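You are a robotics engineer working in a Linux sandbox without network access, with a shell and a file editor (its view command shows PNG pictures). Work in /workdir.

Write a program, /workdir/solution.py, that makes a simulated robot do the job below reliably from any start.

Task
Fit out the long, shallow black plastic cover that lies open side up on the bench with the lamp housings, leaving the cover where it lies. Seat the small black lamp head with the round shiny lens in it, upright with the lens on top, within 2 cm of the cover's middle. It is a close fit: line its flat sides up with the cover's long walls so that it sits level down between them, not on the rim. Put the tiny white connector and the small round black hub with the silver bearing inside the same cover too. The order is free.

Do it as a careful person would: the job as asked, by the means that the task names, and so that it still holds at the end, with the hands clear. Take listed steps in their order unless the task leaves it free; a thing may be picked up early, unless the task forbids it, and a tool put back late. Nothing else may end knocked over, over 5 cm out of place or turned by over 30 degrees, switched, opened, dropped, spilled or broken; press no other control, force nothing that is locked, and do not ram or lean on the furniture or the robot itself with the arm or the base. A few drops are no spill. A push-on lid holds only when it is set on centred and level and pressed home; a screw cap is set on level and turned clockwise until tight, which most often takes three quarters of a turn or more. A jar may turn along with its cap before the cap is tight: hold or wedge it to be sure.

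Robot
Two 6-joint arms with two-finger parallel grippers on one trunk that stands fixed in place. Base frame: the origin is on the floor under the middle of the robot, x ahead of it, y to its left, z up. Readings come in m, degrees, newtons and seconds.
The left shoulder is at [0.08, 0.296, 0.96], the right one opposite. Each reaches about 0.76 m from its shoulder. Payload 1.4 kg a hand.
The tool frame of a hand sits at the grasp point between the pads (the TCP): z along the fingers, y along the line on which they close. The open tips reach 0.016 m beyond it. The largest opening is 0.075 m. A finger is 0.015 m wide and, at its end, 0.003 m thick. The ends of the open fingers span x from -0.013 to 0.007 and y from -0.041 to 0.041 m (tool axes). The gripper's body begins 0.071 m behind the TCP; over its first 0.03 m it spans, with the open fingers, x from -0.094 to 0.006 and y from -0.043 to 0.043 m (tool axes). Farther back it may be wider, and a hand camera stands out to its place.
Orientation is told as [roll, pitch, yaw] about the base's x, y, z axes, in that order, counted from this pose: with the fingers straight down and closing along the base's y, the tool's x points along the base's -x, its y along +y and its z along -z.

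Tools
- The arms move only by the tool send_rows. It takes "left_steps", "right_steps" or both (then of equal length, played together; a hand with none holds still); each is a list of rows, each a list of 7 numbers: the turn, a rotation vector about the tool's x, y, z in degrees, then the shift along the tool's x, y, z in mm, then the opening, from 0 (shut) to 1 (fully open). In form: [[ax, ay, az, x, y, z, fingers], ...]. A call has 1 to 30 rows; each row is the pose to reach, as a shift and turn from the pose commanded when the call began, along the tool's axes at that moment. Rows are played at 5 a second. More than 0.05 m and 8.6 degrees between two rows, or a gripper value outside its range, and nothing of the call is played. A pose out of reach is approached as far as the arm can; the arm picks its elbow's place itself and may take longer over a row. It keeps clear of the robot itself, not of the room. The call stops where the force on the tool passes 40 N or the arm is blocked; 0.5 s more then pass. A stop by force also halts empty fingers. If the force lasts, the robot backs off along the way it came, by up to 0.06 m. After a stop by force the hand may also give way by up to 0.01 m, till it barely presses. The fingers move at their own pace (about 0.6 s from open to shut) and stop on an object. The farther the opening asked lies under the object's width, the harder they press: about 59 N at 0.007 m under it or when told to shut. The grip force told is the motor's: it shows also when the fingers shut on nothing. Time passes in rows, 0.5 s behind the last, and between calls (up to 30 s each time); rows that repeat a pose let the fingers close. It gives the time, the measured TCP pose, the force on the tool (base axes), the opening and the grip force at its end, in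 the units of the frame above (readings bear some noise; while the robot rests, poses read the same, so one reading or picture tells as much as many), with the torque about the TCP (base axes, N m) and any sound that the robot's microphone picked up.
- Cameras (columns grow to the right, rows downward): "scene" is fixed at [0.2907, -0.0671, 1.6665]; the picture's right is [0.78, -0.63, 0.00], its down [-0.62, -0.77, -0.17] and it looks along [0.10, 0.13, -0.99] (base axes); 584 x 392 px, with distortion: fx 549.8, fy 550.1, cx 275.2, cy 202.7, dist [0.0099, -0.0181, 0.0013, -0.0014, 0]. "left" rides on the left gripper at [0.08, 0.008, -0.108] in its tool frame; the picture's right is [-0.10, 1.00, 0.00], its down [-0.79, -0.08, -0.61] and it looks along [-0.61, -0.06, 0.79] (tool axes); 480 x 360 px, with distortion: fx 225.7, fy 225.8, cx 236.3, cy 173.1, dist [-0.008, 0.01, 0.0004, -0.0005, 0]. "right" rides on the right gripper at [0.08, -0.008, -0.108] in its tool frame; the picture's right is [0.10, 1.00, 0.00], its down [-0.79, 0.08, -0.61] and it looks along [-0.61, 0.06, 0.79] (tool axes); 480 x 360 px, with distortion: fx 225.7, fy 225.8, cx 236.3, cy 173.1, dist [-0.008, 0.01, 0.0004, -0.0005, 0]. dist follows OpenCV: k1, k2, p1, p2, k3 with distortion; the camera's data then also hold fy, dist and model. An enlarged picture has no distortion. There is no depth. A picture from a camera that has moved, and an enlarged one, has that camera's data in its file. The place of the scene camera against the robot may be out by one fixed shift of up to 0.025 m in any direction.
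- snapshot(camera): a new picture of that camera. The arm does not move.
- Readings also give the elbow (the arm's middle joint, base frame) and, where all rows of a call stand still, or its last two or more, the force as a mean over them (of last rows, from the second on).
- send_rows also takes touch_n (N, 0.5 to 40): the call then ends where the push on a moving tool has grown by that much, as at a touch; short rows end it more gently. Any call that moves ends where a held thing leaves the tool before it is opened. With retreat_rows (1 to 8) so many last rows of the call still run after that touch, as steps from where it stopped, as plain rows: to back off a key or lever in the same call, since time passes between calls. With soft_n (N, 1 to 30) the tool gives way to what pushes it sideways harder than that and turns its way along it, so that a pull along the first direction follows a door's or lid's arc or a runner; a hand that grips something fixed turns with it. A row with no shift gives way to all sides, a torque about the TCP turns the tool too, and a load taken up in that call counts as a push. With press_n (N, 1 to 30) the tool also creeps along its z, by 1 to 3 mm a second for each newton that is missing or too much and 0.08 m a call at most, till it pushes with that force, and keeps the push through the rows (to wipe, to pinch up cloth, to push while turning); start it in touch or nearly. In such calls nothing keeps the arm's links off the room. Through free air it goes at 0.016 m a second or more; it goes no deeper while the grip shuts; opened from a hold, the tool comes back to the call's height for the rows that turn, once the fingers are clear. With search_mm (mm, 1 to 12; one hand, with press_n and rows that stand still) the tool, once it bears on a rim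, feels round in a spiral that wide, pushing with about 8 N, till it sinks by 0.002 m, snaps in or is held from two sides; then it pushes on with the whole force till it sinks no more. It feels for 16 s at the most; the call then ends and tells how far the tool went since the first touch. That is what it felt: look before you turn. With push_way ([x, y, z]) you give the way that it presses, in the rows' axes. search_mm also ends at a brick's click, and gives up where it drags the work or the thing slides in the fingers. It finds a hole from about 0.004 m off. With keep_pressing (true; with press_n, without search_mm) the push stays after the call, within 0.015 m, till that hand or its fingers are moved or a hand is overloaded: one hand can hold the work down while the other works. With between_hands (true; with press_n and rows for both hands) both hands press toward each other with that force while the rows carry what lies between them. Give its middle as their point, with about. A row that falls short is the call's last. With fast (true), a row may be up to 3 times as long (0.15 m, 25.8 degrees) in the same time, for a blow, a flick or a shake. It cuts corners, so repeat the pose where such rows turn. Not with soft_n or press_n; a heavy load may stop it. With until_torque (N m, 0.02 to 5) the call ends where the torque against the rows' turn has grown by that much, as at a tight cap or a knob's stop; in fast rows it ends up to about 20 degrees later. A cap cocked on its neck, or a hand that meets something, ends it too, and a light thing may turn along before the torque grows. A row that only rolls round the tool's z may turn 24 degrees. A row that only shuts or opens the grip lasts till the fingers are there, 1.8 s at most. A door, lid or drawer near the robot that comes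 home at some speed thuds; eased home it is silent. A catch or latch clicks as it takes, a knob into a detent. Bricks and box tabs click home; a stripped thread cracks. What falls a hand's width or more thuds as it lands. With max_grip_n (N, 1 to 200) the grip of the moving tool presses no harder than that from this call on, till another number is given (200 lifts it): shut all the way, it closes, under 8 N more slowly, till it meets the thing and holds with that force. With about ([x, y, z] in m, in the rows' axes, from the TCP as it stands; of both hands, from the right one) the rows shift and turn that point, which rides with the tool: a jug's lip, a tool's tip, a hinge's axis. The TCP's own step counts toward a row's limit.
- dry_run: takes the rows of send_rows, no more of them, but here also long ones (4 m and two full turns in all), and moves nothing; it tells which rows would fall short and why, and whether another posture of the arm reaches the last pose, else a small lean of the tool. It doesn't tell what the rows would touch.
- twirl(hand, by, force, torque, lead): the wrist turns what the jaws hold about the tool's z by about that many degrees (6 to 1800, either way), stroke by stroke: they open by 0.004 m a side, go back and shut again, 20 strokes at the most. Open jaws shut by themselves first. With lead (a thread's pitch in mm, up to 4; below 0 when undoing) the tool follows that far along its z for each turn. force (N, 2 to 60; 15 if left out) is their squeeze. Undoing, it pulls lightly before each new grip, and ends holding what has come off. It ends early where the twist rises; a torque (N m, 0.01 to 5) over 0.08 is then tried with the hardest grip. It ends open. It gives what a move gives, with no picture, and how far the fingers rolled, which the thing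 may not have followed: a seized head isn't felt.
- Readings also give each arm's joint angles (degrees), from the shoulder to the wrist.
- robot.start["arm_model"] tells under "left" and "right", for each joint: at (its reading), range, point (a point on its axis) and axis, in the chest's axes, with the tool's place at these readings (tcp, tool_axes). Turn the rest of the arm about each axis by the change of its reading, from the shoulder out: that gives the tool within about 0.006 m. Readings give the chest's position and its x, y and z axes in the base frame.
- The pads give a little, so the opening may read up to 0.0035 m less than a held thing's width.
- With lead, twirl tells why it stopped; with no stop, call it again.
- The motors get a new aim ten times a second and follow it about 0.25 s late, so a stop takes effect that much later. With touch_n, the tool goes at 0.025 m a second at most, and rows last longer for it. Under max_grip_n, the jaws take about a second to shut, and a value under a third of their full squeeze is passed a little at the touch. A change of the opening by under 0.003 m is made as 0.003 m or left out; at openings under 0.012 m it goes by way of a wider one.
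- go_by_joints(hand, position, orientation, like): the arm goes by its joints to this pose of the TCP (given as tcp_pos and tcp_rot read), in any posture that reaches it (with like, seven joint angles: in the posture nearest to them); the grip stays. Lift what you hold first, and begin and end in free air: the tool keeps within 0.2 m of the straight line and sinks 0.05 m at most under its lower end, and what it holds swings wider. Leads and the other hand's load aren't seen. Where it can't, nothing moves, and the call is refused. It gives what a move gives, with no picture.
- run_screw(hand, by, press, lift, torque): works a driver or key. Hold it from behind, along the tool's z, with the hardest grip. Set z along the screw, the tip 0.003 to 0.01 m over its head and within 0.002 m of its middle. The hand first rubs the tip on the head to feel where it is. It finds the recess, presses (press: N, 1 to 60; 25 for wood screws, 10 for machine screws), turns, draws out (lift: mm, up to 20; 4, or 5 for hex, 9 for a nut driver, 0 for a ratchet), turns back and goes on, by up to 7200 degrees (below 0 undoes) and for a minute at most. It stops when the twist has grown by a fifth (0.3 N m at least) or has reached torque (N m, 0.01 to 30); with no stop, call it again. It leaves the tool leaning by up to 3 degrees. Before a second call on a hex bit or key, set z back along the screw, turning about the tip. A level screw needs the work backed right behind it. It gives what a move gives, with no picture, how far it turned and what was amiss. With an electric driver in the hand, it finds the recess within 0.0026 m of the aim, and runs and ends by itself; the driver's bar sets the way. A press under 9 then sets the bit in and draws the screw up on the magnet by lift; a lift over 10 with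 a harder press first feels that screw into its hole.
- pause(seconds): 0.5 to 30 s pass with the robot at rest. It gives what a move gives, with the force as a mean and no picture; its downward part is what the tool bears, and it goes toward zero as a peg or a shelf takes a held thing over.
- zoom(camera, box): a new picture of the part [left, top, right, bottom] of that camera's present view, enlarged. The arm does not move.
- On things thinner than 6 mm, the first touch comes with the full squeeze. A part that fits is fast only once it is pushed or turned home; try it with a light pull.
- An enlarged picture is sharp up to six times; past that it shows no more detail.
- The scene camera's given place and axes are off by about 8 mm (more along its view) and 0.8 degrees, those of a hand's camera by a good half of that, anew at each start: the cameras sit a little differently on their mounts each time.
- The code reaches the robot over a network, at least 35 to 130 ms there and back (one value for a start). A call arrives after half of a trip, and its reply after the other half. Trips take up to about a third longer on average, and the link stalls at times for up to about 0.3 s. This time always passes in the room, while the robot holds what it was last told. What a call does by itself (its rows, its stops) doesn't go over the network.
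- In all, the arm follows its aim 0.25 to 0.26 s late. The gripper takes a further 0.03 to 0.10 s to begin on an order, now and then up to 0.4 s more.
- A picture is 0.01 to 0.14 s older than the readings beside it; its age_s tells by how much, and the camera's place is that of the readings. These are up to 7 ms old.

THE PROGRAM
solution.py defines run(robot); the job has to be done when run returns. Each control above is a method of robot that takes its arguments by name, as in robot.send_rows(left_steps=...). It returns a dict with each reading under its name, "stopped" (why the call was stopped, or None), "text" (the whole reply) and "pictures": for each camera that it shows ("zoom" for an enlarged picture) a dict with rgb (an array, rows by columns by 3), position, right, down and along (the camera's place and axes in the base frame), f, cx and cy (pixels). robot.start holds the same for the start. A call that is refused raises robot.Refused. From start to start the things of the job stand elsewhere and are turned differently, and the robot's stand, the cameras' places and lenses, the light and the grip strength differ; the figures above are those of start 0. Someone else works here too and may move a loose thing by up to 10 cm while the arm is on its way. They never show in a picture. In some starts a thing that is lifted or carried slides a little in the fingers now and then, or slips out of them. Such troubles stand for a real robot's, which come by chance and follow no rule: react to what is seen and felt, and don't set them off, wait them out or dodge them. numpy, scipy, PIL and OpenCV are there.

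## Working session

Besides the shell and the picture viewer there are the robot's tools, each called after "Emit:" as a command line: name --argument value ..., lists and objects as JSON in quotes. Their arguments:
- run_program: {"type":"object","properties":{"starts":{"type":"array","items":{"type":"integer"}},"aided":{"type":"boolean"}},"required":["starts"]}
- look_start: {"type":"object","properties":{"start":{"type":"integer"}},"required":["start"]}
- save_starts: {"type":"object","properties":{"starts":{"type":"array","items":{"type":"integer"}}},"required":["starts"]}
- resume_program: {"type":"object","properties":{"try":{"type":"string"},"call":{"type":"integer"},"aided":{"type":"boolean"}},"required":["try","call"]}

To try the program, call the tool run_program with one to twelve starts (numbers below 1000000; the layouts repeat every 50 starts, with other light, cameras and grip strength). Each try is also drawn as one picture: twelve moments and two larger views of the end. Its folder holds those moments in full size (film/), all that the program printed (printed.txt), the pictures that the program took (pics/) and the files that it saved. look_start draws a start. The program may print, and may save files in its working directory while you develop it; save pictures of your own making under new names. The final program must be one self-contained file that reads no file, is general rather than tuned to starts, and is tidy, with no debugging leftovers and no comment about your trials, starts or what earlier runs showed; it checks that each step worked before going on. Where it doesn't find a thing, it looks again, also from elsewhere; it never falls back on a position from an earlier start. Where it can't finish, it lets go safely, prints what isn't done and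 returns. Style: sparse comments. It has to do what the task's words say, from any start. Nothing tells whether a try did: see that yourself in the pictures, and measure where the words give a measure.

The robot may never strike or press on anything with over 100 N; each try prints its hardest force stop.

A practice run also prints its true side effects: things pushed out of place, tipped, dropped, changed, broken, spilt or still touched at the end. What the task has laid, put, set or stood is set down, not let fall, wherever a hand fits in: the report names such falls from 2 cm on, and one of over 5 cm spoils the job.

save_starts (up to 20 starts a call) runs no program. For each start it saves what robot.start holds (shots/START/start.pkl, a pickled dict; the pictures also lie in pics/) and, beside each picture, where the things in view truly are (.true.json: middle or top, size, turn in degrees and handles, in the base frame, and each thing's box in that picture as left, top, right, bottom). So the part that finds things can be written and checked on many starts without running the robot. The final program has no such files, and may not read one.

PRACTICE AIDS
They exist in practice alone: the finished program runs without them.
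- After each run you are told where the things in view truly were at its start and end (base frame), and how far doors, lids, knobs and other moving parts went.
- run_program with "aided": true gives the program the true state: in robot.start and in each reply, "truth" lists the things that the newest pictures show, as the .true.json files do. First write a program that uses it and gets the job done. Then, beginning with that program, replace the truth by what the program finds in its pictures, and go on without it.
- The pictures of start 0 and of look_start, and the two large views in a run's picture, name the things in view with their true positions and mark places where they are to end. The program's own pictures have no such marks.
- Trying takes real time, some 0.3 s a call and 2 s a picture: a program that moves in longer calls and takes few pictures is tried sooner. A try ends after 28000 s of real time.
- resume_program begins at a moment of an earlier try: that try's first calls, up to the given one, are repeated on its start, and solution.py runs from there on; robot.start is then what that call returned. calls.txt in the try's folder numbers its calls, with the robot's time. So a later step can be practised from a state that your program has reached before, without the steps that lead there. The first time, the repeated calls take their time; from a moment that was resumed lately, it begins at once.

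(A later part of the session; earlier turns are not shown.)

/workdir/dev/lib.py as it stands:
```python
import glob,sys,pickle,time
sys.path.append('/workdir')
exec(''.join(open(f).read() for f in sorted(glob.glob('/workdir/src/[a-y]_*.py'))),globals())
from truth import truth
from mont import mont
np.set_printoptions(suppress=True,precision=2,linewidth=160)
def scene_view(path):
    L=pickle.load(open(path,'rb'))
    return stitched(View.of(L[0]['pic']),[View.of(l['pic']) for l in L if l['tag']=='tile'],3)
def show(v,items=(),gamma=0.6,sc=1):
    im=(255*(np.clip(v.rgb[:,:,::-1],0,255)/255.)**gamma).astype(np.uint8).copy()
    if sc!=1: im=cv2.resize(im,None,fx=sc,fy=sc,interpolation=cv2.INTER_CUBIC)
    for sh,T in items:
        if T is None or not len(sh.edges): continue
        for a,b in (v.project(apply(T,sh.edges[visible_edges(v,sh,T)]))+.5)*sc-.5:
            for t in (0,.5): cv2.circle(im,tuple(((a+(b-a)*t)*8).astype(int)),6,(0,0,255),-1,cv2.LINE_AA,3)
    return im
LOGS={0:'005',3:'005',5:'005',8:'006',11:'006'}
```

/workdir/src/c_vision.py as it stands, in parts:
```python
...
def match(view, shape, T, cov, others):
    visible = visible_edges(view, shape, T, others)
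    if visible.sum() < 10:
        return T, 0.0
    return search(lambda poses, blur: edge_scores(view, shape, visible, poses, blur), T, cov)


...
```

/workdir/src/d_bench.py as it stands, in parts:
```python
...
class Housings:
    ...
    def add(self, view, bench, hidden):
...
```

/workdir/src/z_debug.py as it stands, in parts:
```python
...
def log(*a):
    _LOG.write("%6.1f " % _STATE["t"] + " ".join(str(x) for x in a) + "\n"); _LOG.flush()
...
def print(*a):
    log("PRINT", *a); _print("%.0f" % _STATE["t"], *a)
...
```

View /workdir/runs/032_start254/pics/021_scene.png

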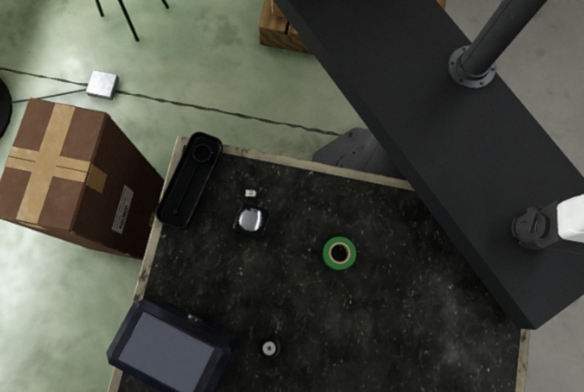

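```bash
cd /workdir && cat src/c_vision.py
```

```text
# ---------------------------------------------------------------- pictures

def blurred(image, sigma):
    return cv2.GaussianBlur(image, (0, 0), sigma)


def disc(radius):
    return cv2.getStructuringElement(cv2.MORPH_ELLIPSE, (2 * int(radius) + 1,) * 2)


class View:
    """A picture without distortion, and the pose of the camera that took it."""

    def __init__(self, rgb, f, centre, T, times=1):
        self.rgb, self.f, self.centre, self.T = rgb.astype(np.float32), f, np.asarray(centre), T
        self.size, self.times = rgb.shape[1::-1], times
        self.light = np.log(self.rgb @ np.full(3, 1 / 3, np.float32) + 8)
        self.doubt = spread()
        self.slopes = {}

    @classmethod
    def of(cls, picture):
        axes = Rotation.from_matrix(np.c_[picture["right"], picture["down"], picture["along"]]).as_matrix()
        rgb, f, cx, cy = picture["rgb"], picture["f"], picture["cx"] - 0.5, picture["cy"] - 0.5
        if "dist" in picture:
            lens, ideal = (np.array([[f, 0, cx], [0, fy, cy], [0, 0, 1]]) for fy in (picture.get("fy", f), f))
            maps = cv2.initUndistortRectifyMap(lens, np.array(picture["dist"], float), None, ideal,
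                                               rgb.shape[1::-1], cv2.CV_32FC1)
            rgb = cv2.remap(rgb, *maps, cv2.INTER_CUBIC, borderMode=cv2.BORDER_REPLICATE)
        return cls(rgb, f, (cx, cy), pose(axes, picture["position"]))

    @property
    def eye(self):
        return self.T[:3, 3]

    def project(self, points):
        local = apply(inverse(self.T), points)
        return local[..., :2] / np.maximum(local[..., 2:], 0.01) * self.f + self.centre

    def shows(self, points, margin=2):
        pixels = self.project(points)
        return np.all((pixels > margin) & (pixels < np.subtract(self.size, 1 + margin)), axis=-1)

    def rays(self, pixels):
        return np.insert((pixels - self.centre) / self.f, 2, 1, axis=-1) @ self.T[:3, :3].T

    def on_level(self, pixels, z):
        rays = self.rays(pixels)
        return self.eye + rays * (z - self.eye[2]) / np.minimum(rays[..., 2:], -1e-3)

    def homography(self, z):
        """From (x, y) on the level plane at height z to pixels."""
        back = inverse(self.T)[:3]
        lens = np.array([[self.f, 0, self.centre[0]], [0, self.f, self.centre[1]], [0, 0, 1]])
        return lens @ np.c_[back[:, 0], back[:, 1], back[:, 2] * z + back[:, 3]]

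    @cached_property
    def whiteness(self):
        """Like the light, but less for what is yellowish, such as the bench's wood."""
        red, _, blue = cv2.split(np.log(self.rgb + 8))
        return blue - 2.5 * np.maximum(red - blue, 0)

    def slope(self, sigma, white):
        sigma = 0.7 * 1.5 ** int(np.clip(round(np.log(sigma / 0.7) / np.log(1.5)), 0, 6))
        if (sigma, white) not in self.slopes:
            soft = blurred(self.whiteness if white else self.light, sigma)
            parts = [cv2.Sobel(soft, -1, *order, scale=sigma / 8) for order in ((1, 0), (0, 1))]
            self.slopes[sigma, white] = cv2.merge(parts)
        return self.slopes[sigma, white]

    def silhouette(self, shape, T):
        mask = np.zeros(self.size[::-1], np.uint8)
        for solid in shape.solids:
            cv2.fillConvexPoly(mask, cv2.convexHull(self.project(apply(T, solid)).round().astype(np.int32)), 1)
        return mask


def tints(rgb):
    """How much more blue than yellow, and more green than red, a colour is."""
    red, green, blue = cv2.split(np.log(rgb + 8))
    return blue - (red + green) / 2, green - red


def zoom(robot, camera, box):
    return View.of(robot.zoom(camera=camera, box=[int(v) for v in box])["pictures"]["zoom"])


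def close_up(robot, camera, view, shape, T, margin):
    """An enlarged picture of a thing that `view` shows, or the view itself if there is no gain."""
    pixels = view.project(apply(T, np.concatenate(shape.solids)))
    pad = margin * view.f / distance(view.T, T)
    ends = np.array([pixels.min(0) - pad, pixels.max(0) + pad]) / view.times
    size = np.array(view.size) / view.times
    half = np.maximum((ends[1] - ends[0]) / size, 1 / 6).max() * size / 2
    if half[0] > 0.48 * size[0]:
        return view
    middle = np.clip(ends.mean(0), half, size - half)
    near = zoom(robot, camera, [*(middle - half), *(middle + half)])
    near.T, near.doubt = view.T, view.doubt
    return near


def stitched(whole, tiles, times):
    """One sharp picture from enlarged parts, each brought to the exposure of the whole."""
    size, f, centre = np.multiply(whole.size, times), whole.f * times, (whole.centre + 0.5) * times - 0.5
    coarse = cv2.resize(whole.rgb, size)
    total, weight = coarse * 1e-3, np.full(size[::-1], 1e-3, np.float32)
    for tile in tiles:
        scale = f / tile.f
        corner = centre - scale * tile.centre
        low = np.maximum(corner, 0).astype(int)
        high = np.minimum(corner + scale * np.array(tile.size), size).astype(int)
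        region = np.s_[low[1]:high[1], low[0]:high[0]]
        inset = cv2.distanceTransform(np.pad(np.ones(np.subtract(tile.size[::-1], 4), np.uint8), 2), cv2.DIST_L2, 3)
        part, share = (cv2.warpAffine(image, np.c_[scale * np.eye(2), corner - low], high - low)
                       for image in (tile.rgb, inset))
        usable = (share > 2) & (part[..., 1] < 200) & (coarse[region][..., 1] < 200)
        gain = (coarse[region][..., 1][usable].sum() + 1) / (part[..., 1][usable].sum() + 1)
        burnt = part.max(2, keepdims=True) > 245
        total[region] += np.where(burnt, np.maximum(part * gain, coarse[region]), part * gain) * share[..., None]
        weight[region] += share
    return View(total / weight[..., None], f, centre, whole.T, times)


def mosaic(robot, camera, times):
    whole = View.of(robot.snapshot(camera=camera)["pictures"][camera])
    size = np.array(whole.size)
    part = size * 1.07 / times
    corners = [(size - part) * (i, j) / (times - 1) for j in range(times) for i in range(times)]
    return stitched(whole, [zoom(robot, camera, [*corner, *(corner + part)]) for corner in corners], times)


class Raster:
    """A top-down grid over the space in front of the robot."""

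    def __init__(self, cell):
        self.cell, self.origin = cell, np.array([0.16, -0.5])
        self.size = (round(0.8 / cell), round(1.2 / cell))
        self.to_metres = np.array([[cell, 0, self.origin[0]], [0, cell, self.origin[1]], [0, 0, 1]])

    def index(self, points):
        return (np.asarray(points)[..., :2] - self.origin) / self.cell

    def position(self, index):
        return self.origin + np.asarray(index) * self.cell

    def read(self, image, points):
        index = np.clip(self.index(points).round().astype(int), 0, np.subtract(self.size, 1))
        return image[index[..., 1], index[..., 0]]

    def rectify(self, view, image, z, outside=None):
        border = {"borderMode": cv2.BORDER_REPLICATE} if outside is None else {"borderValue": outside}
        return cv2.warpPerspective(image, view.homography(z) @ self.to_metres, self.size,
                                   flags=cv2.INTER_LINEAR | cv2.WARP_INVERSE_MAP, **border)

    def smooth(self, view, image, z):
        pixels_per_cell = self.cell * view.f / (view.eye[2] - z)
        return self.rectify(view, blurred(image, max(0.5, 0.4 * pixels_per_cell)), z)

    def seen(self, view, z):
        return self.project(view, np.ones(view.size[::-1], np.uint8), z)

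    def project(self, view, mask, z):
        """The cells at height z that fall on a picture's mask."""
        u, v = np.arange(view.size[0]), np.arange(view.size[1])[:, None]
        right, down, along = view.T[2, :3]
        falling = (u - view.centre[0]) * right + (v - view.centre[1]) * down + view.f * along < -0.1 * view.f
        return self.rectify(view, (mask & falling).astype(np.uint8), z, outside=0) > 0

    def outline(self, T, outline):
        mask = np.zeros(self.size[::-1], np.uint8)
        corners = self.index(apply(T, at_height(outline, 0) * MM))
        return cv2.fillConvexPoly(mask, corners.round().astype(np.int32), 1) > 0


FINE, COARSE = Raster(0.8 * MM), Raster(2 * MM)


# ---------------------------------------------------------------- matching shapes

def light_outline(view, corners, T):
    """The edges of a convex white thing as this view sees them: its silhouette."""
    order = cv2.convexHull(view.project(apply(T, corners)).astype(np.float32), clockwise=True, returnPoints=False)
    points = corners[order.ravel()] / MM
    return Shape([Edge(a, b, 1) for a, b in zip(points, np.roll(points, -1, 0))], [], piece=3, white=True)


def visible_edges(view, shape, T, others=()):
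    middles = apply(T, shape.edges.mean(1))
    rays, along = apply(inverse(T), view.eye) - shape.edges.mean(1), shape.edges[:, 1] - shape.edges[:, 0]
    along = along / np.linalg.norm(along, axis=1, keepdims=True)
    facing = np.sum(rays * shape.normals, 1) / np.linalg.norm(np.cross(rays, along), axis=1)
    visible = view.shows(middles, 5) & (shape.seen[:, 0] <= facing) & (facing <= shape.seen[:, 1])
    for other, where in [(shape, T), *others]:
        visible &= ~other.hides(where, middles, view.eye)
    return visible


def edge_scores(view, shape, visible, poses, blur):
    """For each pose, how clearly the picture shows the shape's edges there (up to 1)."""
    edges, signs = shape.edges[visible], shape.signs[visible]
    local = (inverse(view.T) @ poses)[:, :3].astype(np.float32)
    x, y, z = (local @ np.insert(edges.reshape(-1, 3), 3, 1, axis=1).T.astype(np.float32)).transpose(1, 0, 2)
    u, v = x / z * float(view.f) + float(view.centre[0]), y / z * float(view.f) + float(view.centre[1])
    run_u, run_v = u[:, 1::2] - u[:, ::2], v[:, 1::2] - v[:, ::2]
    slope = view.slope(blur * view.f / np.linalg.norm(poses[0, :3, 3] - view.eye), shape.white)
    found = sum(cv2.remap(slope, u[:, ::2] + share * run_u, v[:, ::2] + share * run_v, cv2.INTER_LINEAR)
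                for share in (0.1, 0.3, 0.5, 0.7, 0.9)) / 5
    lengths = np.hypot(run_u, run_v) + 1e-6
    across = (found[..., 0] * run_v - found[..., 1] * run_u) / lengths
    contrast = np.where(signs == 0, np.abs(across), across * signs)
    return (contrast / (np.abs(contrast) + (0.15 if shape.white else 0.04))) @ lengths[0] / (lengths[0].sum() + 1e-9)


def search(score, T, cov, trust=150):
    """The likeliest pose near T and its score, by sampling that narrows down from the covariance."""
    random = np.random.default_rng(0)
    values, axes = np.linalg.eigh(cov)
    basis = (axes * np.sqrt(np.abs(values)))[:, values > 1e-10]
    best, scatter = np.zeros(basis.shape[1]), np.eye(basis.shape[1]) * 1.5
    for count, blur in [(300, 1.5), (150, 1.5), (150, 1.0), (100, 1.0), (80, 1.0), (80, 0.7)] + [(60, 0.7)] * 4:
        trials = np.r_[[best], random.multivariate_normal(best, scatter, count * len(best))]
        scores = score(nudged(T, trials @ basis.T), blur * MM)
        order = np.argsort(0.5 * np.square(trials).sum(1) - trust * scores)
        best, elite = trials[order[0]], trials[order[:6 * len(best)]]
        scatter = (elite - best).T @ (elite - best) / len(elite) + 0.05 * scatter
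    return nudged(T, basis @ best), scores[order[0]]


def match(view, shape, T, cov, others):
    visible = visible_edges(view, shape, T, others)
    if visible.sum() < 10:
        return T, 0.0
    return search(lambda poses, blur: edge_scores(view, shape, visible, poses, blur), T, cov)


def fit(view, name, T, cov, others=()):
    """The thing's pose in the view, and its score; 0 where too little of it shows."""
    if name != "connector":
        return match(view, SHAPES[name], T, cov, others)
    flat = match(view, light_outline(view, SHAPES[name].solids[0], T), T, cov, others)
    if flat[1] > 0.6:
        return flat
    T, score = match(view, light_outline(view, CONNECTOR_ON_SIDE, T), T, cov, others)
    return max(flat, (T, score - 0.05), key=second)


# ---------------------------------------------------------------- finding things

def peaks(image, count, radius):
    image = image.astype(np.float32)
    for _ in range(count):
        _, value, _, where = cv2.minMaxLoc(image)
        if value <= 0:
            return
        yield where
        cv2.circle(image, where, int(radius), 0, -1)


def mean_over(image, mask):
    return cv2.filter2D(image, -1, mask.astype(np.float32) / mask.sum())


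def light_discs(view, z, radius, area):
    """Places where a light disc of that radius lies in a dark ring."""
    x, y = np.mgrid[-16:17, -16:17] * COARSE.cell
    r, angle = np.hypot(x, y), np.arctan2(x, y)
    light = COARSE.smooth(view, view.light, z)
    sectors = [abs(wrapped(angle - k * np.pi / 2)) < np.pi / 4 for k in range(4)]
    steps = [mean_over(light, sector & (r < radius - MM) & (r > radius / 3))
             - mean_over(light, sector & (abs(r - radius - 4 * MM) < 2 * MM)) for sector in sectors]
    return [COARSE.position(p) for p in peaks((np.mean(steps, 0) + np.min(steps, 0)) * area, 3, 10)]


def white_specks(view, area):
    """Places where a white thing about a centimetre wide lies on something darker."""
    white = cv2.morphologyEx(FINE.smooth(view, np.exp(view.whiteness), BENCH + 5 * MM), cv2.MORPH_CLOSE, disc(2))
    small, large = (cv2.morphologyEx(white, cv2.MORPH_OPEN, disc(radius)) for radius in (4, 11))
    standing_out = blurred(cv2.resize(small - large, COARSE.size, interpolation=cv2.INTER_AREA), 2)
    return [COARSE.position(p) for p in peaks(standing_out * area, 3, 8)]


def bluish_oblongs(view, half_x, half_y, area, band=12 * MM):
    """Places and turns at which an oblong is bluer than a band on each of its sides."""
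    blueness = tints(COARSE.smooth(view, view.rgb, BENCH + 15 * MM))[0]
    image = blurred(np.clip(blueness - np.median(blueness[area]), 0, 0.1), 1)[::2, ::2]
    cell = 2 * COARSE.cell
    reach = int(np.hypot(half_x + band, half_y + band) / cell)
    y, x = np.mgrid[-reach:reach + 1, -reach:reach + 1] * cell
    yaws, scores = np.arange(48) * np.pi / 48, []
    for yaw in yaws:
        u, v = x * np.cos(yaw) + y * np.sin(yaw), y * np.cos(yaw) - x * np.sin(yaw)
        inside = (abs(u) < half_x) & (abs(v) < half_y)
        around = (abs(u) < half_x + band) & (abs(v) < half_y + band) & ~inside
        bands = u > half_x, u < -half_x, v > half_y, v < -half_y
        sides = np.array([mean_over(image, around & side) for side in bands])
        scores.append(mean_over(image, inside) - (sides.mean(0) + sides.max(0)) / 2)
    best = np.argmax(scores, 0)
    return [(COARSE.position(2 * np.array(p)), yaws[best[p[1], p[0]]])
            for p in peaks(np.max(scores, 0) * area[::2, ::2], 3, half_y / cell)]


def guesses(view, name, area):
    """Rough poses at which the thing may lie."""
    if name == "cover":
        oblongs = bluish_oblongs(view, 99 * MM, 35 * MM, area)
        return [upright(*xy, yaw + flip) for xy, yaw in oblongs for flip in (0, np.pi)]
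    if name == "connector":
        return [upright(*xy, yaw * DEG) for xy in white_specks(view, area) for yaw in range(0, 180, 30)]
    if name == "hub":
        return [upright(*xy, 0) for xy in light_discs(view, BENCH + 29 * MM, 11 * MM, area)]
    lenses = light_discs(view, BENCH + 52 * MM, 20.6 * MM, area)
    return [upright(*xy, yaw * DEG) for xy in lenses for yaw in (0, 30, 60)]
```

```bash
cd /workdir && cat src/d_bench.py; grep -E "find|option|PLAN|PRINT|survey|  connector " runs/032_start254/log.txt | cut -c1-200 | sed -n 14,60p
```

```text
# ---------------------------------------------------------------- the bench

def grown(mask, radius):
    return cv2.dilate(mask.astype(np.uint8), disc(radius)) > 0


def shrunk(mask, radius):
    return ~grown(~mask, radius)


def blobs(mask):
    """The connected parts of a mask, largest first."""
    count, labels, stats, _ = cv2.connectedComponentsWithStats(mask.astype(np.uint8), connectivity=4)
    return [labels == k + 1 for k in np.argsort(-stats[1:, cv2.CC_STAT_AREA])[:min(count - 1, 8)]]


def hull(mask):
    points = cv2.findNonZero(mask.astype(np.uint8))
    return cv2.fillConvexPoly(np.zeros(mask.shape, np.uint8), cv2.convexHull(points), 1) > 0


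def gaps_to(mask):
    return cv2.distanceTransform((~mask).astype(np.uint8), cv2.DIST_L2, 5).clip(0, 500) * COARSE.cell


def borders(light, seen, middle):
    """The mat's longest straight border and the two square to it: the cells inside each, and its length."""
    cells = np.stack(np.meshgrid(*map(np.arange, COARSE.size)), -1) - middle
    slope = np.dstack(np.gradient(blurred(light, 1))[::-1])
    steep = seen & (np.linalg.norm(slope, axis=2) > 0.07)
    points, rising = cells[steep], slope[steep] / np.linalg.norm(slope[steep], axis=1, keepdims=True)
    normals, offsets = circle(1, n=720), np.arange(20, 300)
    votes = np.array([np.histogram(points[rising @ normal > 0.95] @ normal, offsets)[0] for normal in normals])
    lengths = votes.max(1)
    ways = [max((lengths.argmax() + quarter + np.arange(-3, 4)) % 720, key=lengths.take) for quarter in (0, 180, -180)]
    return [(cells @ normals[k] < offsets[votes[k].argmax()], lengths[k] * COARSE.cell) for k in ways]


class Bench:
    """The mat as the scene camera shows it: its extent, its speckle and what stands on it."""

    def __init__(self, view):
        light = FINE.smooth(view, view.light, BENCH)
        self.speckle = light - blurred(light, 16)
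        grain = cv2.resize(np.abs(blurred(light, 1.3) - blurred(light, 5)), COARSE.size, interpolation=cv2.INTER_AREA)
        grainy = cv2.medianBlur((grain > 0.012).astype(np.uint8), 13) > 0
        self.seen = shrunk(COARSE.seen(view, BENCH), 1)
        colour = blurred(COARSE.smooth(view, view.rgb, BENCH), 1.2)
        channels = [*tints(colour), np.log(colour.mean(2) + 8)]
        dark = channels[2] < np.percentile(channels[2][self.seen & grainy], 60)
        blue, green, light = (c - np.median(c[self.seen & grainy & dark]) for c in channels)
        plain = (abs(blue) < 0.1) & (abs(green) < 0.07) & (light < 0.8) & self.seen
        mats = blobs(shrunk(plain & grainy, 5))
        if not mats:
            raise Setback("the bench's mat is not in view")
        lines = borders(np.minimum(light, 1.2), self.seen, np.argwhere(mats[0]).mean(0)[::-1])
        surely, likely = (np.all([inside | (length < least) for inside, length in lines], 0) for least in (0.22, 0.06))
        self.mat = hull(grown(mats[0] & surely, 7) & plain) & surely
        cardboard = grown(shrunk((green < -0.22) & self.seen, 4), 18)
        self.outskirts = grown(self.mat, 70) & grown(likely, 15) & ~cardboard
        self.coloured = grown(shrunk(((abs(blue) > 0.2) | (abs(green) > 0.15)) & self.mat & self.seen, 2), 3)
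        self.usable = self.mat & self.seen

    def leave_out(self, mask):
        self.usable = shrunk(self.mat & self.seen & ~self.coloured & ~mask, 1)

    def render(self, view):
        """The speckle as this view should show it, and where that is known."""
        big = np.array([[3, 0, 1], [0, 3, 1], [0, 0, 1]]) @ view.homography(BENCH)
        picture = cv2.warpPerspective(self.speckle, big @ FINE.to_metres, (3 * view.size[0], 3 * view.size[1]))
        known = cv2.warpPerspective(self.usable.astype(np.uint8), view.homography(BENCH) @ COARSE.to_metres, view.size)
        pixels = np.stack(np.meshgrid(*map(np.arange, view.size)), -1)
        steep = (pixels - view.centre) @ view.T[2, :2] / view.f + view.T[2, 2] < -0.2
        return cv2.resize(picture, view.size, interpolation=cv2.INTER_AREA), (known > 0) & steep


def detail(image, mask):
    weight = mask.astype(np.float32)
    fine, broad = (blurred(image * weight, sigma) / (blurred(weight, sigma) + 1e-3) for sigma in (1.0, 5.0))
    return (fine - broad) * weight


def matched_patches(view, bench, hidden, reach, half=14):
    """Points of the mat, and the pixels at which the view shows them."""
    expected, known = bench.render(view)
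    known &= ~hidden
    expected, picture = detail(expected, known), detail(view.light, known if reach < 12 else ~hidden)
    picture = np.pad(picture, reach)
    filled = cv2.blur(known.astype(np.float32), (2 * half + 1,) * 2)[half:-half:10, half:-half:10] > 0.7
    spots = np.argwhere(filled) * 10 + half
    here, there = [], []
    for y, x in spots[::1 + len(spots) // 200]:
        window = picture[y - half:y + half + 1 + 2 * reach, x - half:x + half + 1 + 2 * reach]
        patch = expected[y - half:y + half + 1, x - half:x + half + 1]
        likeness = cv2.matchTemplate(window, patch, cv2.TM_CCOEFF_NORMED)
        _, top, _, (i, j) = cv2.minMaxLoc(likeness)
        if top > 0.55 and 0 < min(i, j) and max(i, j) < 2 * reach:
            before, after = likeness[[j, j - 1], [i - 1, i]], likeness[[j, j + 1], [i + 1, i]]
            here.append((x, y))
            fraction = (before - after) / (2 * (before + after - 2 * top) - 1e-9)
            there.append(np.array([x + i, y + j]) - reach + fraction)
    return view.on_level(np.reshape(here, (-1, 2)), BENCH), np.reshape(there, (-1, 2))


def locate(view, bench, hidden):
    """Corrects the view's pose and doubt by the mat's speckle. Tells whether that worked."""
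    prior, doubt, twist = view.T, view.doubt, np.zeros(6)
    stiffness, random = np.linalg.inv(doubt), np.random.default_rng(0)
    unsure = np.sqrt(doubt[:3, :3].trace() + doubt[3:, 3:].trace() / 0.2**2) * view.f
    for reach in ((50, 16, 6, 4) if unsure > 16 else (26, 8, 4) if unsure > 6 else (11, 4)):
        points, pixels = matched_patches(view, bench, hidden, reach)
        if len(points) < 12:
            break
        noise = max(1.0, reach / 14)
        now = view.project(points)
        moved = [apply(inverse(T), points) for T in nudged(prior, twist + 1e-5 * np.eye(6))]
        slopes = np.stack([p[:, :2] / p[:, 2:] * view.f + view.centre - now for p in moved], -1) / 1e-5
        wanted = pixels - now + slopes @ twist

        def solve(chosen, noise=noise, slopes=slopes, wanted=wanted):
            J, r = slopes[chosen].reshape(-1, 6) / noise, wanted[chosen].ravel() / noise
            cov = np.linalg.inv(J.T @ J + stiffness)
            x = cov @ J.T @ r
            return x, cov, np.linalg.norm(slopes @ x - wanted, axis=1) < 1.5 * noise

        agree = max((solve(random.choice(len(points), 4))[2] for _ in range(150 if reach > 6 else 20)), key=np.sum)
        for _ in range(3):
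            twist, cov, agree = solve(agree)
        if agree.sum() < max(12, 0.25 * len(points)):
            break
        view.T = nudged(prior, twist)
    else:
        view.doubt = cov + spread(tilt=0.15, yaw=0.15, across=0.3, height=0.3)
        return True
    view.T = prior
    return False


class Housings:
    """Where the tall dark-blue lamp housings stand, or may stand unseen behind one."""

    def __init__(self):
        self.blue, self.clear = (np.zeros(COARSE.size[::-1], bool) for _ in range(2))

    @property
    def mask(self):
        mask = self.blue & ~self.clear
        return mask & grown(shrunk(mask, 9), 15)

    def add(self, view, bench, hidden):
        size = np.array(view.size) // view.times
        blueness = blurred(tints(cv2.resize(view.rgb, size, interpolation=cv2.INTER_AREA))[0], 1.2)
        on_mat = COARSE.seen(view, BENCH) & bench.usable
        if on_mat.any():
            blueness -= np.median(COARSE.rectify(view, cv2.resize(blueness, view.size), BENCH)[on_mat])
        free = ~cv2.resize(hidden.astype(np.uint8), size).astype(bool)
        shapes = np.zeros(size[::-1], bool)
        for blob in blobs(shrunk((blueness > 0.14) & free, 2)):
            if (blueness[blob] > 0.22).sum() > 100:
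                shapes |= hull(grown(blob, 3))
        shapes = cv2.resize(shapes.astype(np.uint8), view.size) > 0
        self.blue |= COARSE.project(view, shapes, BENCH + 5 * MM)
        self.clear |= shrunk(COARSE.project(view, ~shapes & ~hidden, BENCH + 5 * MM), 2)


  82.3   find connector [0.38, 0.37, 0.37, 0.37, 0.37, 0.33, 0.31] None | true [425. -47.] yaw 145.0 tilt 0 z [0. 6.]
  82.3 survey {'connector': False, 'hub': False, 'lamp': False} rise 0.030486232262236568
  91.2   find connector [0.45, 0.45, 0.44, 0.43, 0.4, 0.4, 0.4] None | true [425. -47.] yaw 145.0 tilt 0 z [0. 6.]
  96.3   find connector [0.47, 0.43, 0.39, 0.39, 0.39, 0.39, 0.38] [ 564.9 -104.2    4.9] r[ 11.2 -24.6 108.2] | true [425. -47.] yaw 145.0 tilt 0 z [0. 6.]
 126.3   option hub cover right 1.9 [-44.  -9.  13.]
 126.3 PLAN hub right cost 1.9 [412.2 -46.2  31.4] r[  0.  -30.   66.1] cover [-44.  -9.  13.] height 0.038 via [ 0.4 -0.1]
 138.5 PRINT the hub is not where it was
 146.2   find lamp [0.68, 0.68, 0.66, 0.36, 0.32, 0.32, 0.32] [442.1   3.6   0. ] r[ 0.   0.  37.8] | true [455.   7.] yaw -143.0 tilt 0 z [ 0. 56.]
 146.2   find hub [0.48, 0.46, 0.44, 0] [544.6 218.3   0. ] r[0. 0. 0.] | true [553. 220.] yaw 45.0 tilt 0 z [ 0. 22.]
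 146.2 survey {'connector': True, 'hub': False, 'lamp': False} rise 0.030486232262236568
 146.2     connector [ 564.9 -104.3    4.9] r[ 11.2 -24.6 108.1] [-75.3   9.8   4.9] r[  11.2  -24.6 -106.5] | true [425. -47.] yaw 145.0 tilt 0 z [0. 6.]
 146.2   option hub cover right 2.1 [-44.  -9.  13.]
 146.2 PLAN hub right cost 2.1 [410.9 -44.1  31.4] r[ -0.  -30.   36.1] cover [-44.  -9.  13.] height 0.038 via [ 0.4 -0.1]
 160.5 PRINT the hub is not where it was
 168.2   find lamp [0.68, 0.68, 0.66, 0.37, 0.33, 0.33, 0.32] [442.1   3.7   0. ] r[ 0.   0.  37.8] | true [455.   7.] yaw -143.0 tilt 0 z [ 0. 56.]
 168.2   find hub [0.47, 0.47, 0.45, 0] [544.6 218.3   0. ] r[0. 0. 0.] | true [553. 220.] yaw 45.0 tilt 0 z [ 0. 22.]
 168.2 survey {'connector': True, 'hub': False, 'lamp': False} rise 0.030486232262236568
 168.2     connector [ 564.9 -104.2    4.9] r[ 11.2 -24.6 108.2] [-75.3   9.8   4.9] r[  11.2  -24.6 -106.5] | true [425. -47.] yaw 145.0 tilt 0 z [0. 6.]
 168.2   option hub cover right 2.4 [-44.  -9.  13.]
 168.2 PLAN hub right cost 2.4 [411.  -45.9  30.6] r[  0.  -40.   51.1] cover [-44.  -9.  13.] height 0.038 via [ 0.4 -0.1]
 185.2 PRINT the hub is not where it was
 192.9   find lamp [0.68, 0.68, 0.66, 0.36, 0.34, 0.33, 0.32] [442.1   3.6   0. ] r[ 0.   0.  37.7] | true [455.   7.] yaw -143.0 tilt 0 z [ 0. 56.]
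 192.9   find hub [0.48, 0.48, 0.44, 0] [414.6 -41.4   0. ] r[0. 0. 0.] | true [553. 220.] yaw 45.0 tilt 0 z [ 0. 22.]
 192.9 survey {'connector': True, 'hub': False, 'lamp': False} rise 0.030486232262236568
 192.9     connector [ 564.9 -104.2    4.9] r[ 11.2 -24.6 108.2] [-75.3   9.8   4.9] r[  11.2  -24.6 -106.5] | true [425. -47.] yaw 145.0 tilt 0 z [0. 6.]
 192.9   option hub cover right 2.6 [-44.  -9.  13.]
 192.9 PLAN hub right cost 2.6 [409.  -45.5  30.1] r[ -0.  -45.   36.1] cover [-44.  -9.  13.] height 0.038 via [ 0.4 -0.1]
 209.1 PRINT the hub is not where it was
 216.6   find lamp [0.68, 0.68, 0.67, 0.36, 0.32, 0.32, 0.31] [442.2   3.6   0. ] r[ 0.   0.  36.5] | true [455.   7.] yaw -143.0 tilt 0 z [ 0. 56.]
 216.6   find hub [0.47, 0.47, 0.43, 0] [544.7 218.3   0. ] r[0. 0. 0.] | true [553. 220.] yaw 45.0 tilt 0 z [ 0. 22.]
 216.6 survey {'connector': True, 'hub': False, 'lamp': False} rise 0.030486232262236568
 216.6     connector [ 564.9 -104.2    4.9] r[ 11.2 -24.6 108.2] [-75.3   9.8   4.9] r[  11.2  -24.6 -106.5] | true [425. -47.] yaw 145.0 tilt 0 z [0. 6.]
 216.6   option hub cover right 2.6 [-44.  -9.  13.]
 216.6 PLAN hub right cost 2.6 [412.  -47.2  30.1] r[  0.  -45.   66.1] cover [-44.  -9.  13.] height 0.038 via [ 0.4 -0.1]
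 233.1 PRINT the hub is not where it was
 240.8   find lamp [0.68, 0.68, 0.66, 0.36, 0.34, 0.33, 0.33] [442.2   3.5   0. ] r[ 0.   0.  37.6] | true [455.   7.] yaw -143.0 tilt 0 z [ 0. 56.]
 240.8   find hub [0.47, 0.47, 0.44, 0] [544.5 217.9   0. ] r[0. 0. 0.] | true [553. 220.] yaw 45.0 tilt 0 z [ 0. 22.]
 240.8 survey {'connector': True, 'hub': False, 'lamp': False} rise 0.030486232262236568
 240.8     connector [ 564.9 -104.3    4.9] r[ 11.2 -24.6 108.1] [-75.3   9.8   4.9] r[  11.2  -24.6 -106.5] | true [425. -47.] yaw 145.0 tilt 0 z [0. 6.]
 240.8   option hub cover right 3.1 [-44.  -9.  13.]
 240.8 PLAN hub right cost 3.1 [413.8 -46.5  31. ] r[  0.  -35.   81.1] cover [-44.  -9.  13.] height 0.038 via [ 0.4 -0.1]
 258.6 PRINT the hub is not where it was
 266.6   find lamp [0.68, 0.68, 0.66, 0.36, 0.33, 0.33, 0.32] [442.1   3.6   0. ] r[ 0.   0.  37.8] | true [455.   7.] yaw -143.0 tilt 0 z [ 0. 56.]
 266.6   find hub [0.47, 0.47, 0.44, 0] [544.5 218.    0. ] r[0. 0. 0.] | true [553. 220.] yaw 45.0 tilt 0 z [ 0. 22.]
 266.6 survey {'connector': True, 'hub': False, 'lamp': False} rise 0.030486232262236568
 266.6     connector [ 564.9 -104.2    4.9] r[ 11.2 -24.6 108.2] [-75.3   9.8   4.9] r[  11.2  -24.6 -106.5] | true [425. -47.] yaw 145.0 tilt 0 z [0. 6.]
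 266.6   option hub cover right 3.4 [-44.  -9.  13.]
```

```bash
cd /workdir && ls dev; cat src/z_debug.py | head -150; sed -n 1,60p dev/pv.py
```

```text
base.py
body.py
body2.py
edit.py
ex.sh
exp1.py
exp2.py
exp3.py
exp4.py
fing0.py
hubgrip.py
lg.sh
lib.py
mod0.py
mod1.py
mod2.py
mos.py
mosaics.pkl
plot.py
pm.py
pv.py
pv2.py
reg0.py
reg3.pkl
reg5.pkl
rel.py
slides.py
sm.sh
t1.py
t10.py
t11.py
t12.pkl
t12.py
t13.py
t14.py
t15.py
t16.py
t17.py
t2.py
t3.py
t5.py
t6.py
t7.py
t8.py
t9.py
truth.py
views11.pkl
views8.pkl
wide.py
withexp.sh
xdrift.py
ytop.py


# ================================================================ DEBUG (not in the final program)
import pickle, time, traceback
np.set_printoptions(suppress=True, precision=1, linewidth=200)
_LOG = open("log.txt", "w"); _PICS = []; _STATE = {"t": 0, "truth": {}}
_NAMES = {'black yoke cover': 'cover', 'lamp head': 'lamp', 'red-dot spindle hub': 'hub', 'dropped connector': 'connector', 'insulating tape': 'tape'}
def log(*a):
    _LOG.write("%6.1f " % _STATE["t"] + " ".join(str(x) for x in a) + "\n"); _LOG.flush()
def ps(T):
    return "%s r%s" % (T[:3, 3] * 1000 - [0, 0, 750], Rotation.from_matrix(T[:3, :3]).as_euler("xyz", degrees=True))
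def ts(T):
    return "%s r%s" % (T[:3, 3] * 1000 - [0, 0, 750], np.degrees(angles_of(T)))
def _keep(view, items, label):
    im = (255 * (np.clip(view.rgb[:, :, ::-1], 0, 255) / 255.) ** 0.7).astype(np.uint8).copy()
    _PICS.append(dict(label=label, jpg=cv2.imencode(".jpg", np.clip(view.rgb[:, :, ::-1], 0, 255).astype(np.uint8), [1, 95])[1], f=view.f, centre=view.centre, T=view.T, doubt=view.doubt, times=view.times, items=items))
    return len(_PICS) - 1
class _Robot:
    def __init__(s, r): s._r = r
    def __getattr__(s, n):
        f = getattr(s._r, n)
        if not callable(f) or n == "Refused": return f
        def g(**k):
            r = f(**k)
            _STATE["t"] = r.get("t", _STATE["t"]); _STATE["last"] = r; _STATE["calls"] = _STATE.get("calls", 0) + 1
            for t in r.get("truth", []) or []:
                if t["name"] in _NAMES: _STATE["truth"][_NAMES[t["name"]]] = t
            if r.get("stopped"): log("STOPPED", r["stopped"])
            if r.get("sound") or r.get("sounds"): log("SOUND", r.get("sound"), r.get("sounds"))
            return r
        return g
def _tr(name):
    t = _STATE["truth"].get(name)
    if t is None: return ""
    c = _STATE["truth"].get("cover"); rel = ""
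    if c and name != "cover":
        p = apply(inverse(upright(*c["centre"][:2], c["yaw"] * DEG)), t["centre"]) * 1000
        if abs(p[0]) < 110 and abs(p[1]) < 45: rel = " rel %s" % p
    return "| true %s yaw %s tilt %s z %s%s" % (np.array(t["centre"][:2]) * 1000, t["yaw"], t["tilt"], np.array(t["foot_top_z"]) * 1000 - 750, rel)
def _wrap(owner, name, after):
    f = owner[name] if isinstance(owner, dict) else getattr(owner, name)
    def g(*a, **k):
        r = f(*a, **k); after(r, *a, **k); return r
    if isinstance(owner, dict): owner[name] = g
    else: setattr(owner, name, g)
def _after_fit(r, view, name, T, cov, others=()):
    if _STATE.get("finding"):
        _STATE["finding"].append(round(float(r[1]), 2)); return
    k = _keep(view, [(name, T, r[0], cov)], "%s %.2f" % (name, r[1])) if view.times == 1 else -1
    if k >= 0: _PICS[k]["others"] = [(sh.solids, W) for sh, W in others]
    log("   fit #%d %s %.2f %s moved %s %s" % (k, name, r[1], ps(r[0]), (r[0][:3, 3] - T[:3, 3]) * 1000, _tr(name)))
_wrap(globals(), "fit", _after_fit)
_find = Scene.find
def _dfind(s, view, name, *a, **k):
    _STATE["finding"] = [0]; r = _find(s, view, name, *a, **k)
    log("  find", name, sorted(_STATE["finding"])[::-1][:7], None if r[0] is None else ps(r[0]), _tr(name)); _STATE["finding"] = None
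    return r
Scene.find = _dfind
_wrap(globals(), "mosaic", lambda r, *a: log("mosaic #%d" % _keep(r, [], "mosaic")))
_locate = locate
def locate(view, bench, hidden):
    before = view.T; ok = _locate(view, bench, hidden)
    k = -1 if ok else _keep(view, [], "locate failed")
    log("  locate", ok, k, "shift", (view.T[:3, 3] - before[:3, 3]) * 1000, "turn", np.degrees(turn_between(before, view.T)), "sd", np.sqrt(np.diag(view.doubt)) / [DEG, DEG, DEG, MM, MM, MM])
    return ok
def _after_follow(r, arm, path, *a, **k):
    log(" move #%d" % _STATE["calls"], arm.hand[0], ts(path[-1]), "miss", (arm.pose[:3, 3] - path[-1][:3, 3]) * 1000, np.degrees(turn_between(path[-1], arm.pose)), "open %.1f" % (arm.opening * 1000), "F", _STATE["last"].get(arm.hand + "_wrist_force"))
_wrap(Arm, "follow", _after_follow)
_wrap(Arm, "trim", lambda r, arm, p, sh: log(" trim", sh * 1000))
_wrap(Arm, "set_jaws", lambda r, arm, o, **k: log(" jaws", o, arm.opening, _STATE["last"].get(arm.hand + "_finger_force")))
_wrap(Arm, "calibrate", lambda r, arm: log("calibrate", arm.hand, r, arm.mount[:3, 3] * 1000))
_wrap(Errand, "sink", lambda r, *a: log(" sink short %.1f" % (r * 1000)))
_wrap(Errand, "let_go", lambda r, e: log("LETGO", e.name, ps(raised(e.scene.in_cover(e.scene.things[e.name]), 0.75)), _tr(e.name)))
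_wrap(Errand, "check_load", lambda r, e, *a, **k: log("   grip", e.arm.grip[:3, 3] * 1000, "in cover", ps(raised(e.scene.in_cover(e.arm.pose @ e.arm.grip), 0.75))))
def _after_survey(r, s):
    log("survey", {n: bool(s.is_done(n)) for n in PARTS}, "rise", s.camera_rise)
    for n, T in s.things.items(): log("   ", n, ps(T), ps(raised(s.in_cover(T), 0.75)) if "cover" in s.things else "", _tr(n))
_wrap(Scene, "survey", _after_survey)
def _after_plan(p, scene, arms, *a):
    if p is None: return log("NO PLAN")
    G = scene.things[p.name] @ p.hold
    log("PLAN", p.name, p.arm.hand, "cost %.1f" % p.cost, ts(G), p.onto, p.spot[:3, 3] * 1000, "height", p.height, "via", p.via[:2, 3])
    _STATE.setdefault("maps", []).append(dict(things=dict(scene.things), housings=np.packbits(scene.housings.mask), mat=np.packbits(scene.bench.mat), usable=np.packbits(scene.bench.usable), coloured=np.packbits(scene.bench.coloured), arms=[(a.twist, a.offset, a.mount) for a in arms]))
_wrap(globals(), "next_plan", _after_plan)
_wrap(Planner, "best", lambda r, p, arms, thing, places, onto: log("  option", p.name, onto, r and "%s %.1f %s" % (r.arm.hand, r.cost, r.spot[:3, 3] * 1000)))
_print = print
def print(*a):
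    log("PRINT", *a); _print("%.0f" % _STATE["t"], *a)
_run = run
def run(robot):
    t0 = time.time()
    try:
        _run(_Robot(robot))
    except Exception:
        log(traceback.format_exc()); _print(traceback.format_exc()[-600:])
    finally:
        for n in ("cover",) + PARTS: log("END", n, _tr(n))
        log("real", time.time() - t0, "calls", _STATE.get("calls"))
        pickle.dump(dict(pics=_PICS, maps=_STATE.get("maps")), open("log.pkl", "wb"))
from lib import *
def load(run): return pickle.load(open(f'/workdir/runs/{run}/log.pkl','rb'))
def view_of(p):
    v=View(cv2.imdecode(p['jpg'],1)[:,:,::-1],p['f'],p['centre'],p['T'],p['times']);v.doubt=p['doubt'];return v
def draw(p,sc=1,gamma=.6):
    v=view_of(p);items=[]
    for name,T0,T,cov in p['items']:
        items.append((light_outline(v,SHAPES[name].solids[0],T) if name=='connector' else SHAPES[name],T))
    return show(v,items,gamma,sc*480/v.size[0])
if __name__=='__main__':
    P=load(sys.argv[1])['pics'];ix=[int(a) for a in sys.argv[2:]]
    sc=1 if len(ix)>2 else 1.8
    mont([draw(P[i],sc) for i in ix],'/workdir/v/m1.png',min(len(ix),3),1,['%d %s'%(i,P[i]['label']) for i in ix])
```

```bash
cd /workdir && python - <<'E'
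import glob,re,numpy as np
st={'hub':[], 'connector':[], 'lamp':[], 'cover':[]}
for f in sorted(glob.glob('runs/0[23]*_start*/log.txt')):
    seen=set()
    for l in open(f):
        m=re.match(r'\s*([\d.]+)\s+find (\w+) \[(.*?)\] (None|\[(.*?)\]).*true \[\s*(-?\d+)\.?\s+(-?\d+)',l)
        if m and m.group(2) not in seen:
            seen.add(m.group(2))
            sc=[float(x) for x in m.group(3).split(',') if x.strip()]
            ok=False
            if m.group(5):
                p=[float(x) for x in m.group(5).split()]
                ok=np.hypot(p[0]-float(m.group(6)),p[1]-float(m.group(7)))<45
            st[m.group(2)].append((sc[0] if sc else 0,sc[1] if len(sc)>1 else 0,ok,f[5:-8]))
for k,v in st.items():
    a=np.array([x[0] for x in v]); print(k,len(v),np.percentile(a,[0,1,5,25,50,75,100]).round(2))
    print('  bad',[x for x in v if not x[2]])
    print('  low',sorted(v)[:8])
v=st['hub']; print(sorted([(round(x[0]-x[1],2),x[0],x[3]) for x in v])[:20])
E
```

```text
hub 98 [0.46 0.48 0.54 0.63 0.66 0.72 0.81]
  bad [(0.48, 0.47, np.False_, '032_start254')]
  low [(0.46, 0.44, np.True_, '032_start104'), (0.48, 0.47, np.False_, '032_start254'), (0.49, 0.33, np.True_, '031_start155'), (0.52, 0.36, np.True_, '020_start3'), (0.54, 0.32, np.True_, '020_start31'), (0.54, 0.35, np.True_, '028_start7'), (0.54, 0.41, np.True_, '030_start101'), (0.55, 0.33, np.True_, '021_start31')]
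connector 98 [0.46 0.58 0.63 0.66 0.69 0.71 0.76]
  bad [(0.46, 0.43, False, '032_start254')]
  low [(0.46, 0.43, False, '032_start254'), (0.58, 0.58, np.True_, '020_start3'), (0.62, 0.62, np.True_, '028_start19'), (0.62, 0.62, np.True_, '032_start262'), (0.63, 0.63, np.True_, '029_start39'), (0.63, 0.63, np.True_, '032_start289'), (0.63, 0.63, np.True_, '032_start39'), (0.64, 0.64, np.True_, '020_start16')]
lamp 98 [0.54 0.58 0.59 0.65 0.7  0.73 0.82]
  bad []
  low [(0.54, 0.53, np.True_, '030_start112'), (0.58, 0.55, np.True_, '021_start36'), (0.58, 0.57, np.True_, '026_start36'), (0.59, 0.57, np.True_, '028_start14'), (0.59, 0.57, np.True_, '028_start17'), (0.59, 0.59, np.True_, '021_start9'), (0.59, 0.59, np.True_, '028_start9'), (0.59, 0.59, np.True_, '032_start9')]
cover 98 [0.67 0.7  0.72 0.77 0.79 0.8  0.83]
  bad []
  low [(0.67, 0.52, np.True_, '032_start227'), (0.7, 0.55, np.True_, '031_start163'), (0.71, 0.56, np.True_, '021_start7'), (0.71, 0.56, np.True_, '028_start7'), (0.71, 0.57, np.True_, '030_start100'), (0.72, 0.57, np.True_, '031_start137'), (0.74, 0.5, np.True_, '020_start29'), (0.74, 0.55, np.True_, '032_start262')]
[(0.01, 0.48, '032_start254'), (0.02, 0.46, '032_start104'), (0.09, 0.56, '029_start23'), (0.1, 0.64, '021_start9'), (0.1, 0.64, '028_start9'), (0.1, 0.64, '032_start9'), (0.12, 0.55, '030_start113'), (0.13, 0.54, '030_start101'), (0.16, 0.49, '031_start155'), (0.16, 0.52, '020_start3'), (0.17, 0.58, '020_start16'), (0.18, 0.64, '030_start125'), (0.19, 0.54, '028_start7'), (0.19, 0.55, '029_start33'), (0.19, 0.63, '030_start104'), (0.19, 0.65, '031_start137'), (0.2, 0.55, '021_start7'), (0.2, 0.56, '030_start106'), (0.2, 0.66, '030_start120'), (0.2, 0.67, '025_start34')]
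```

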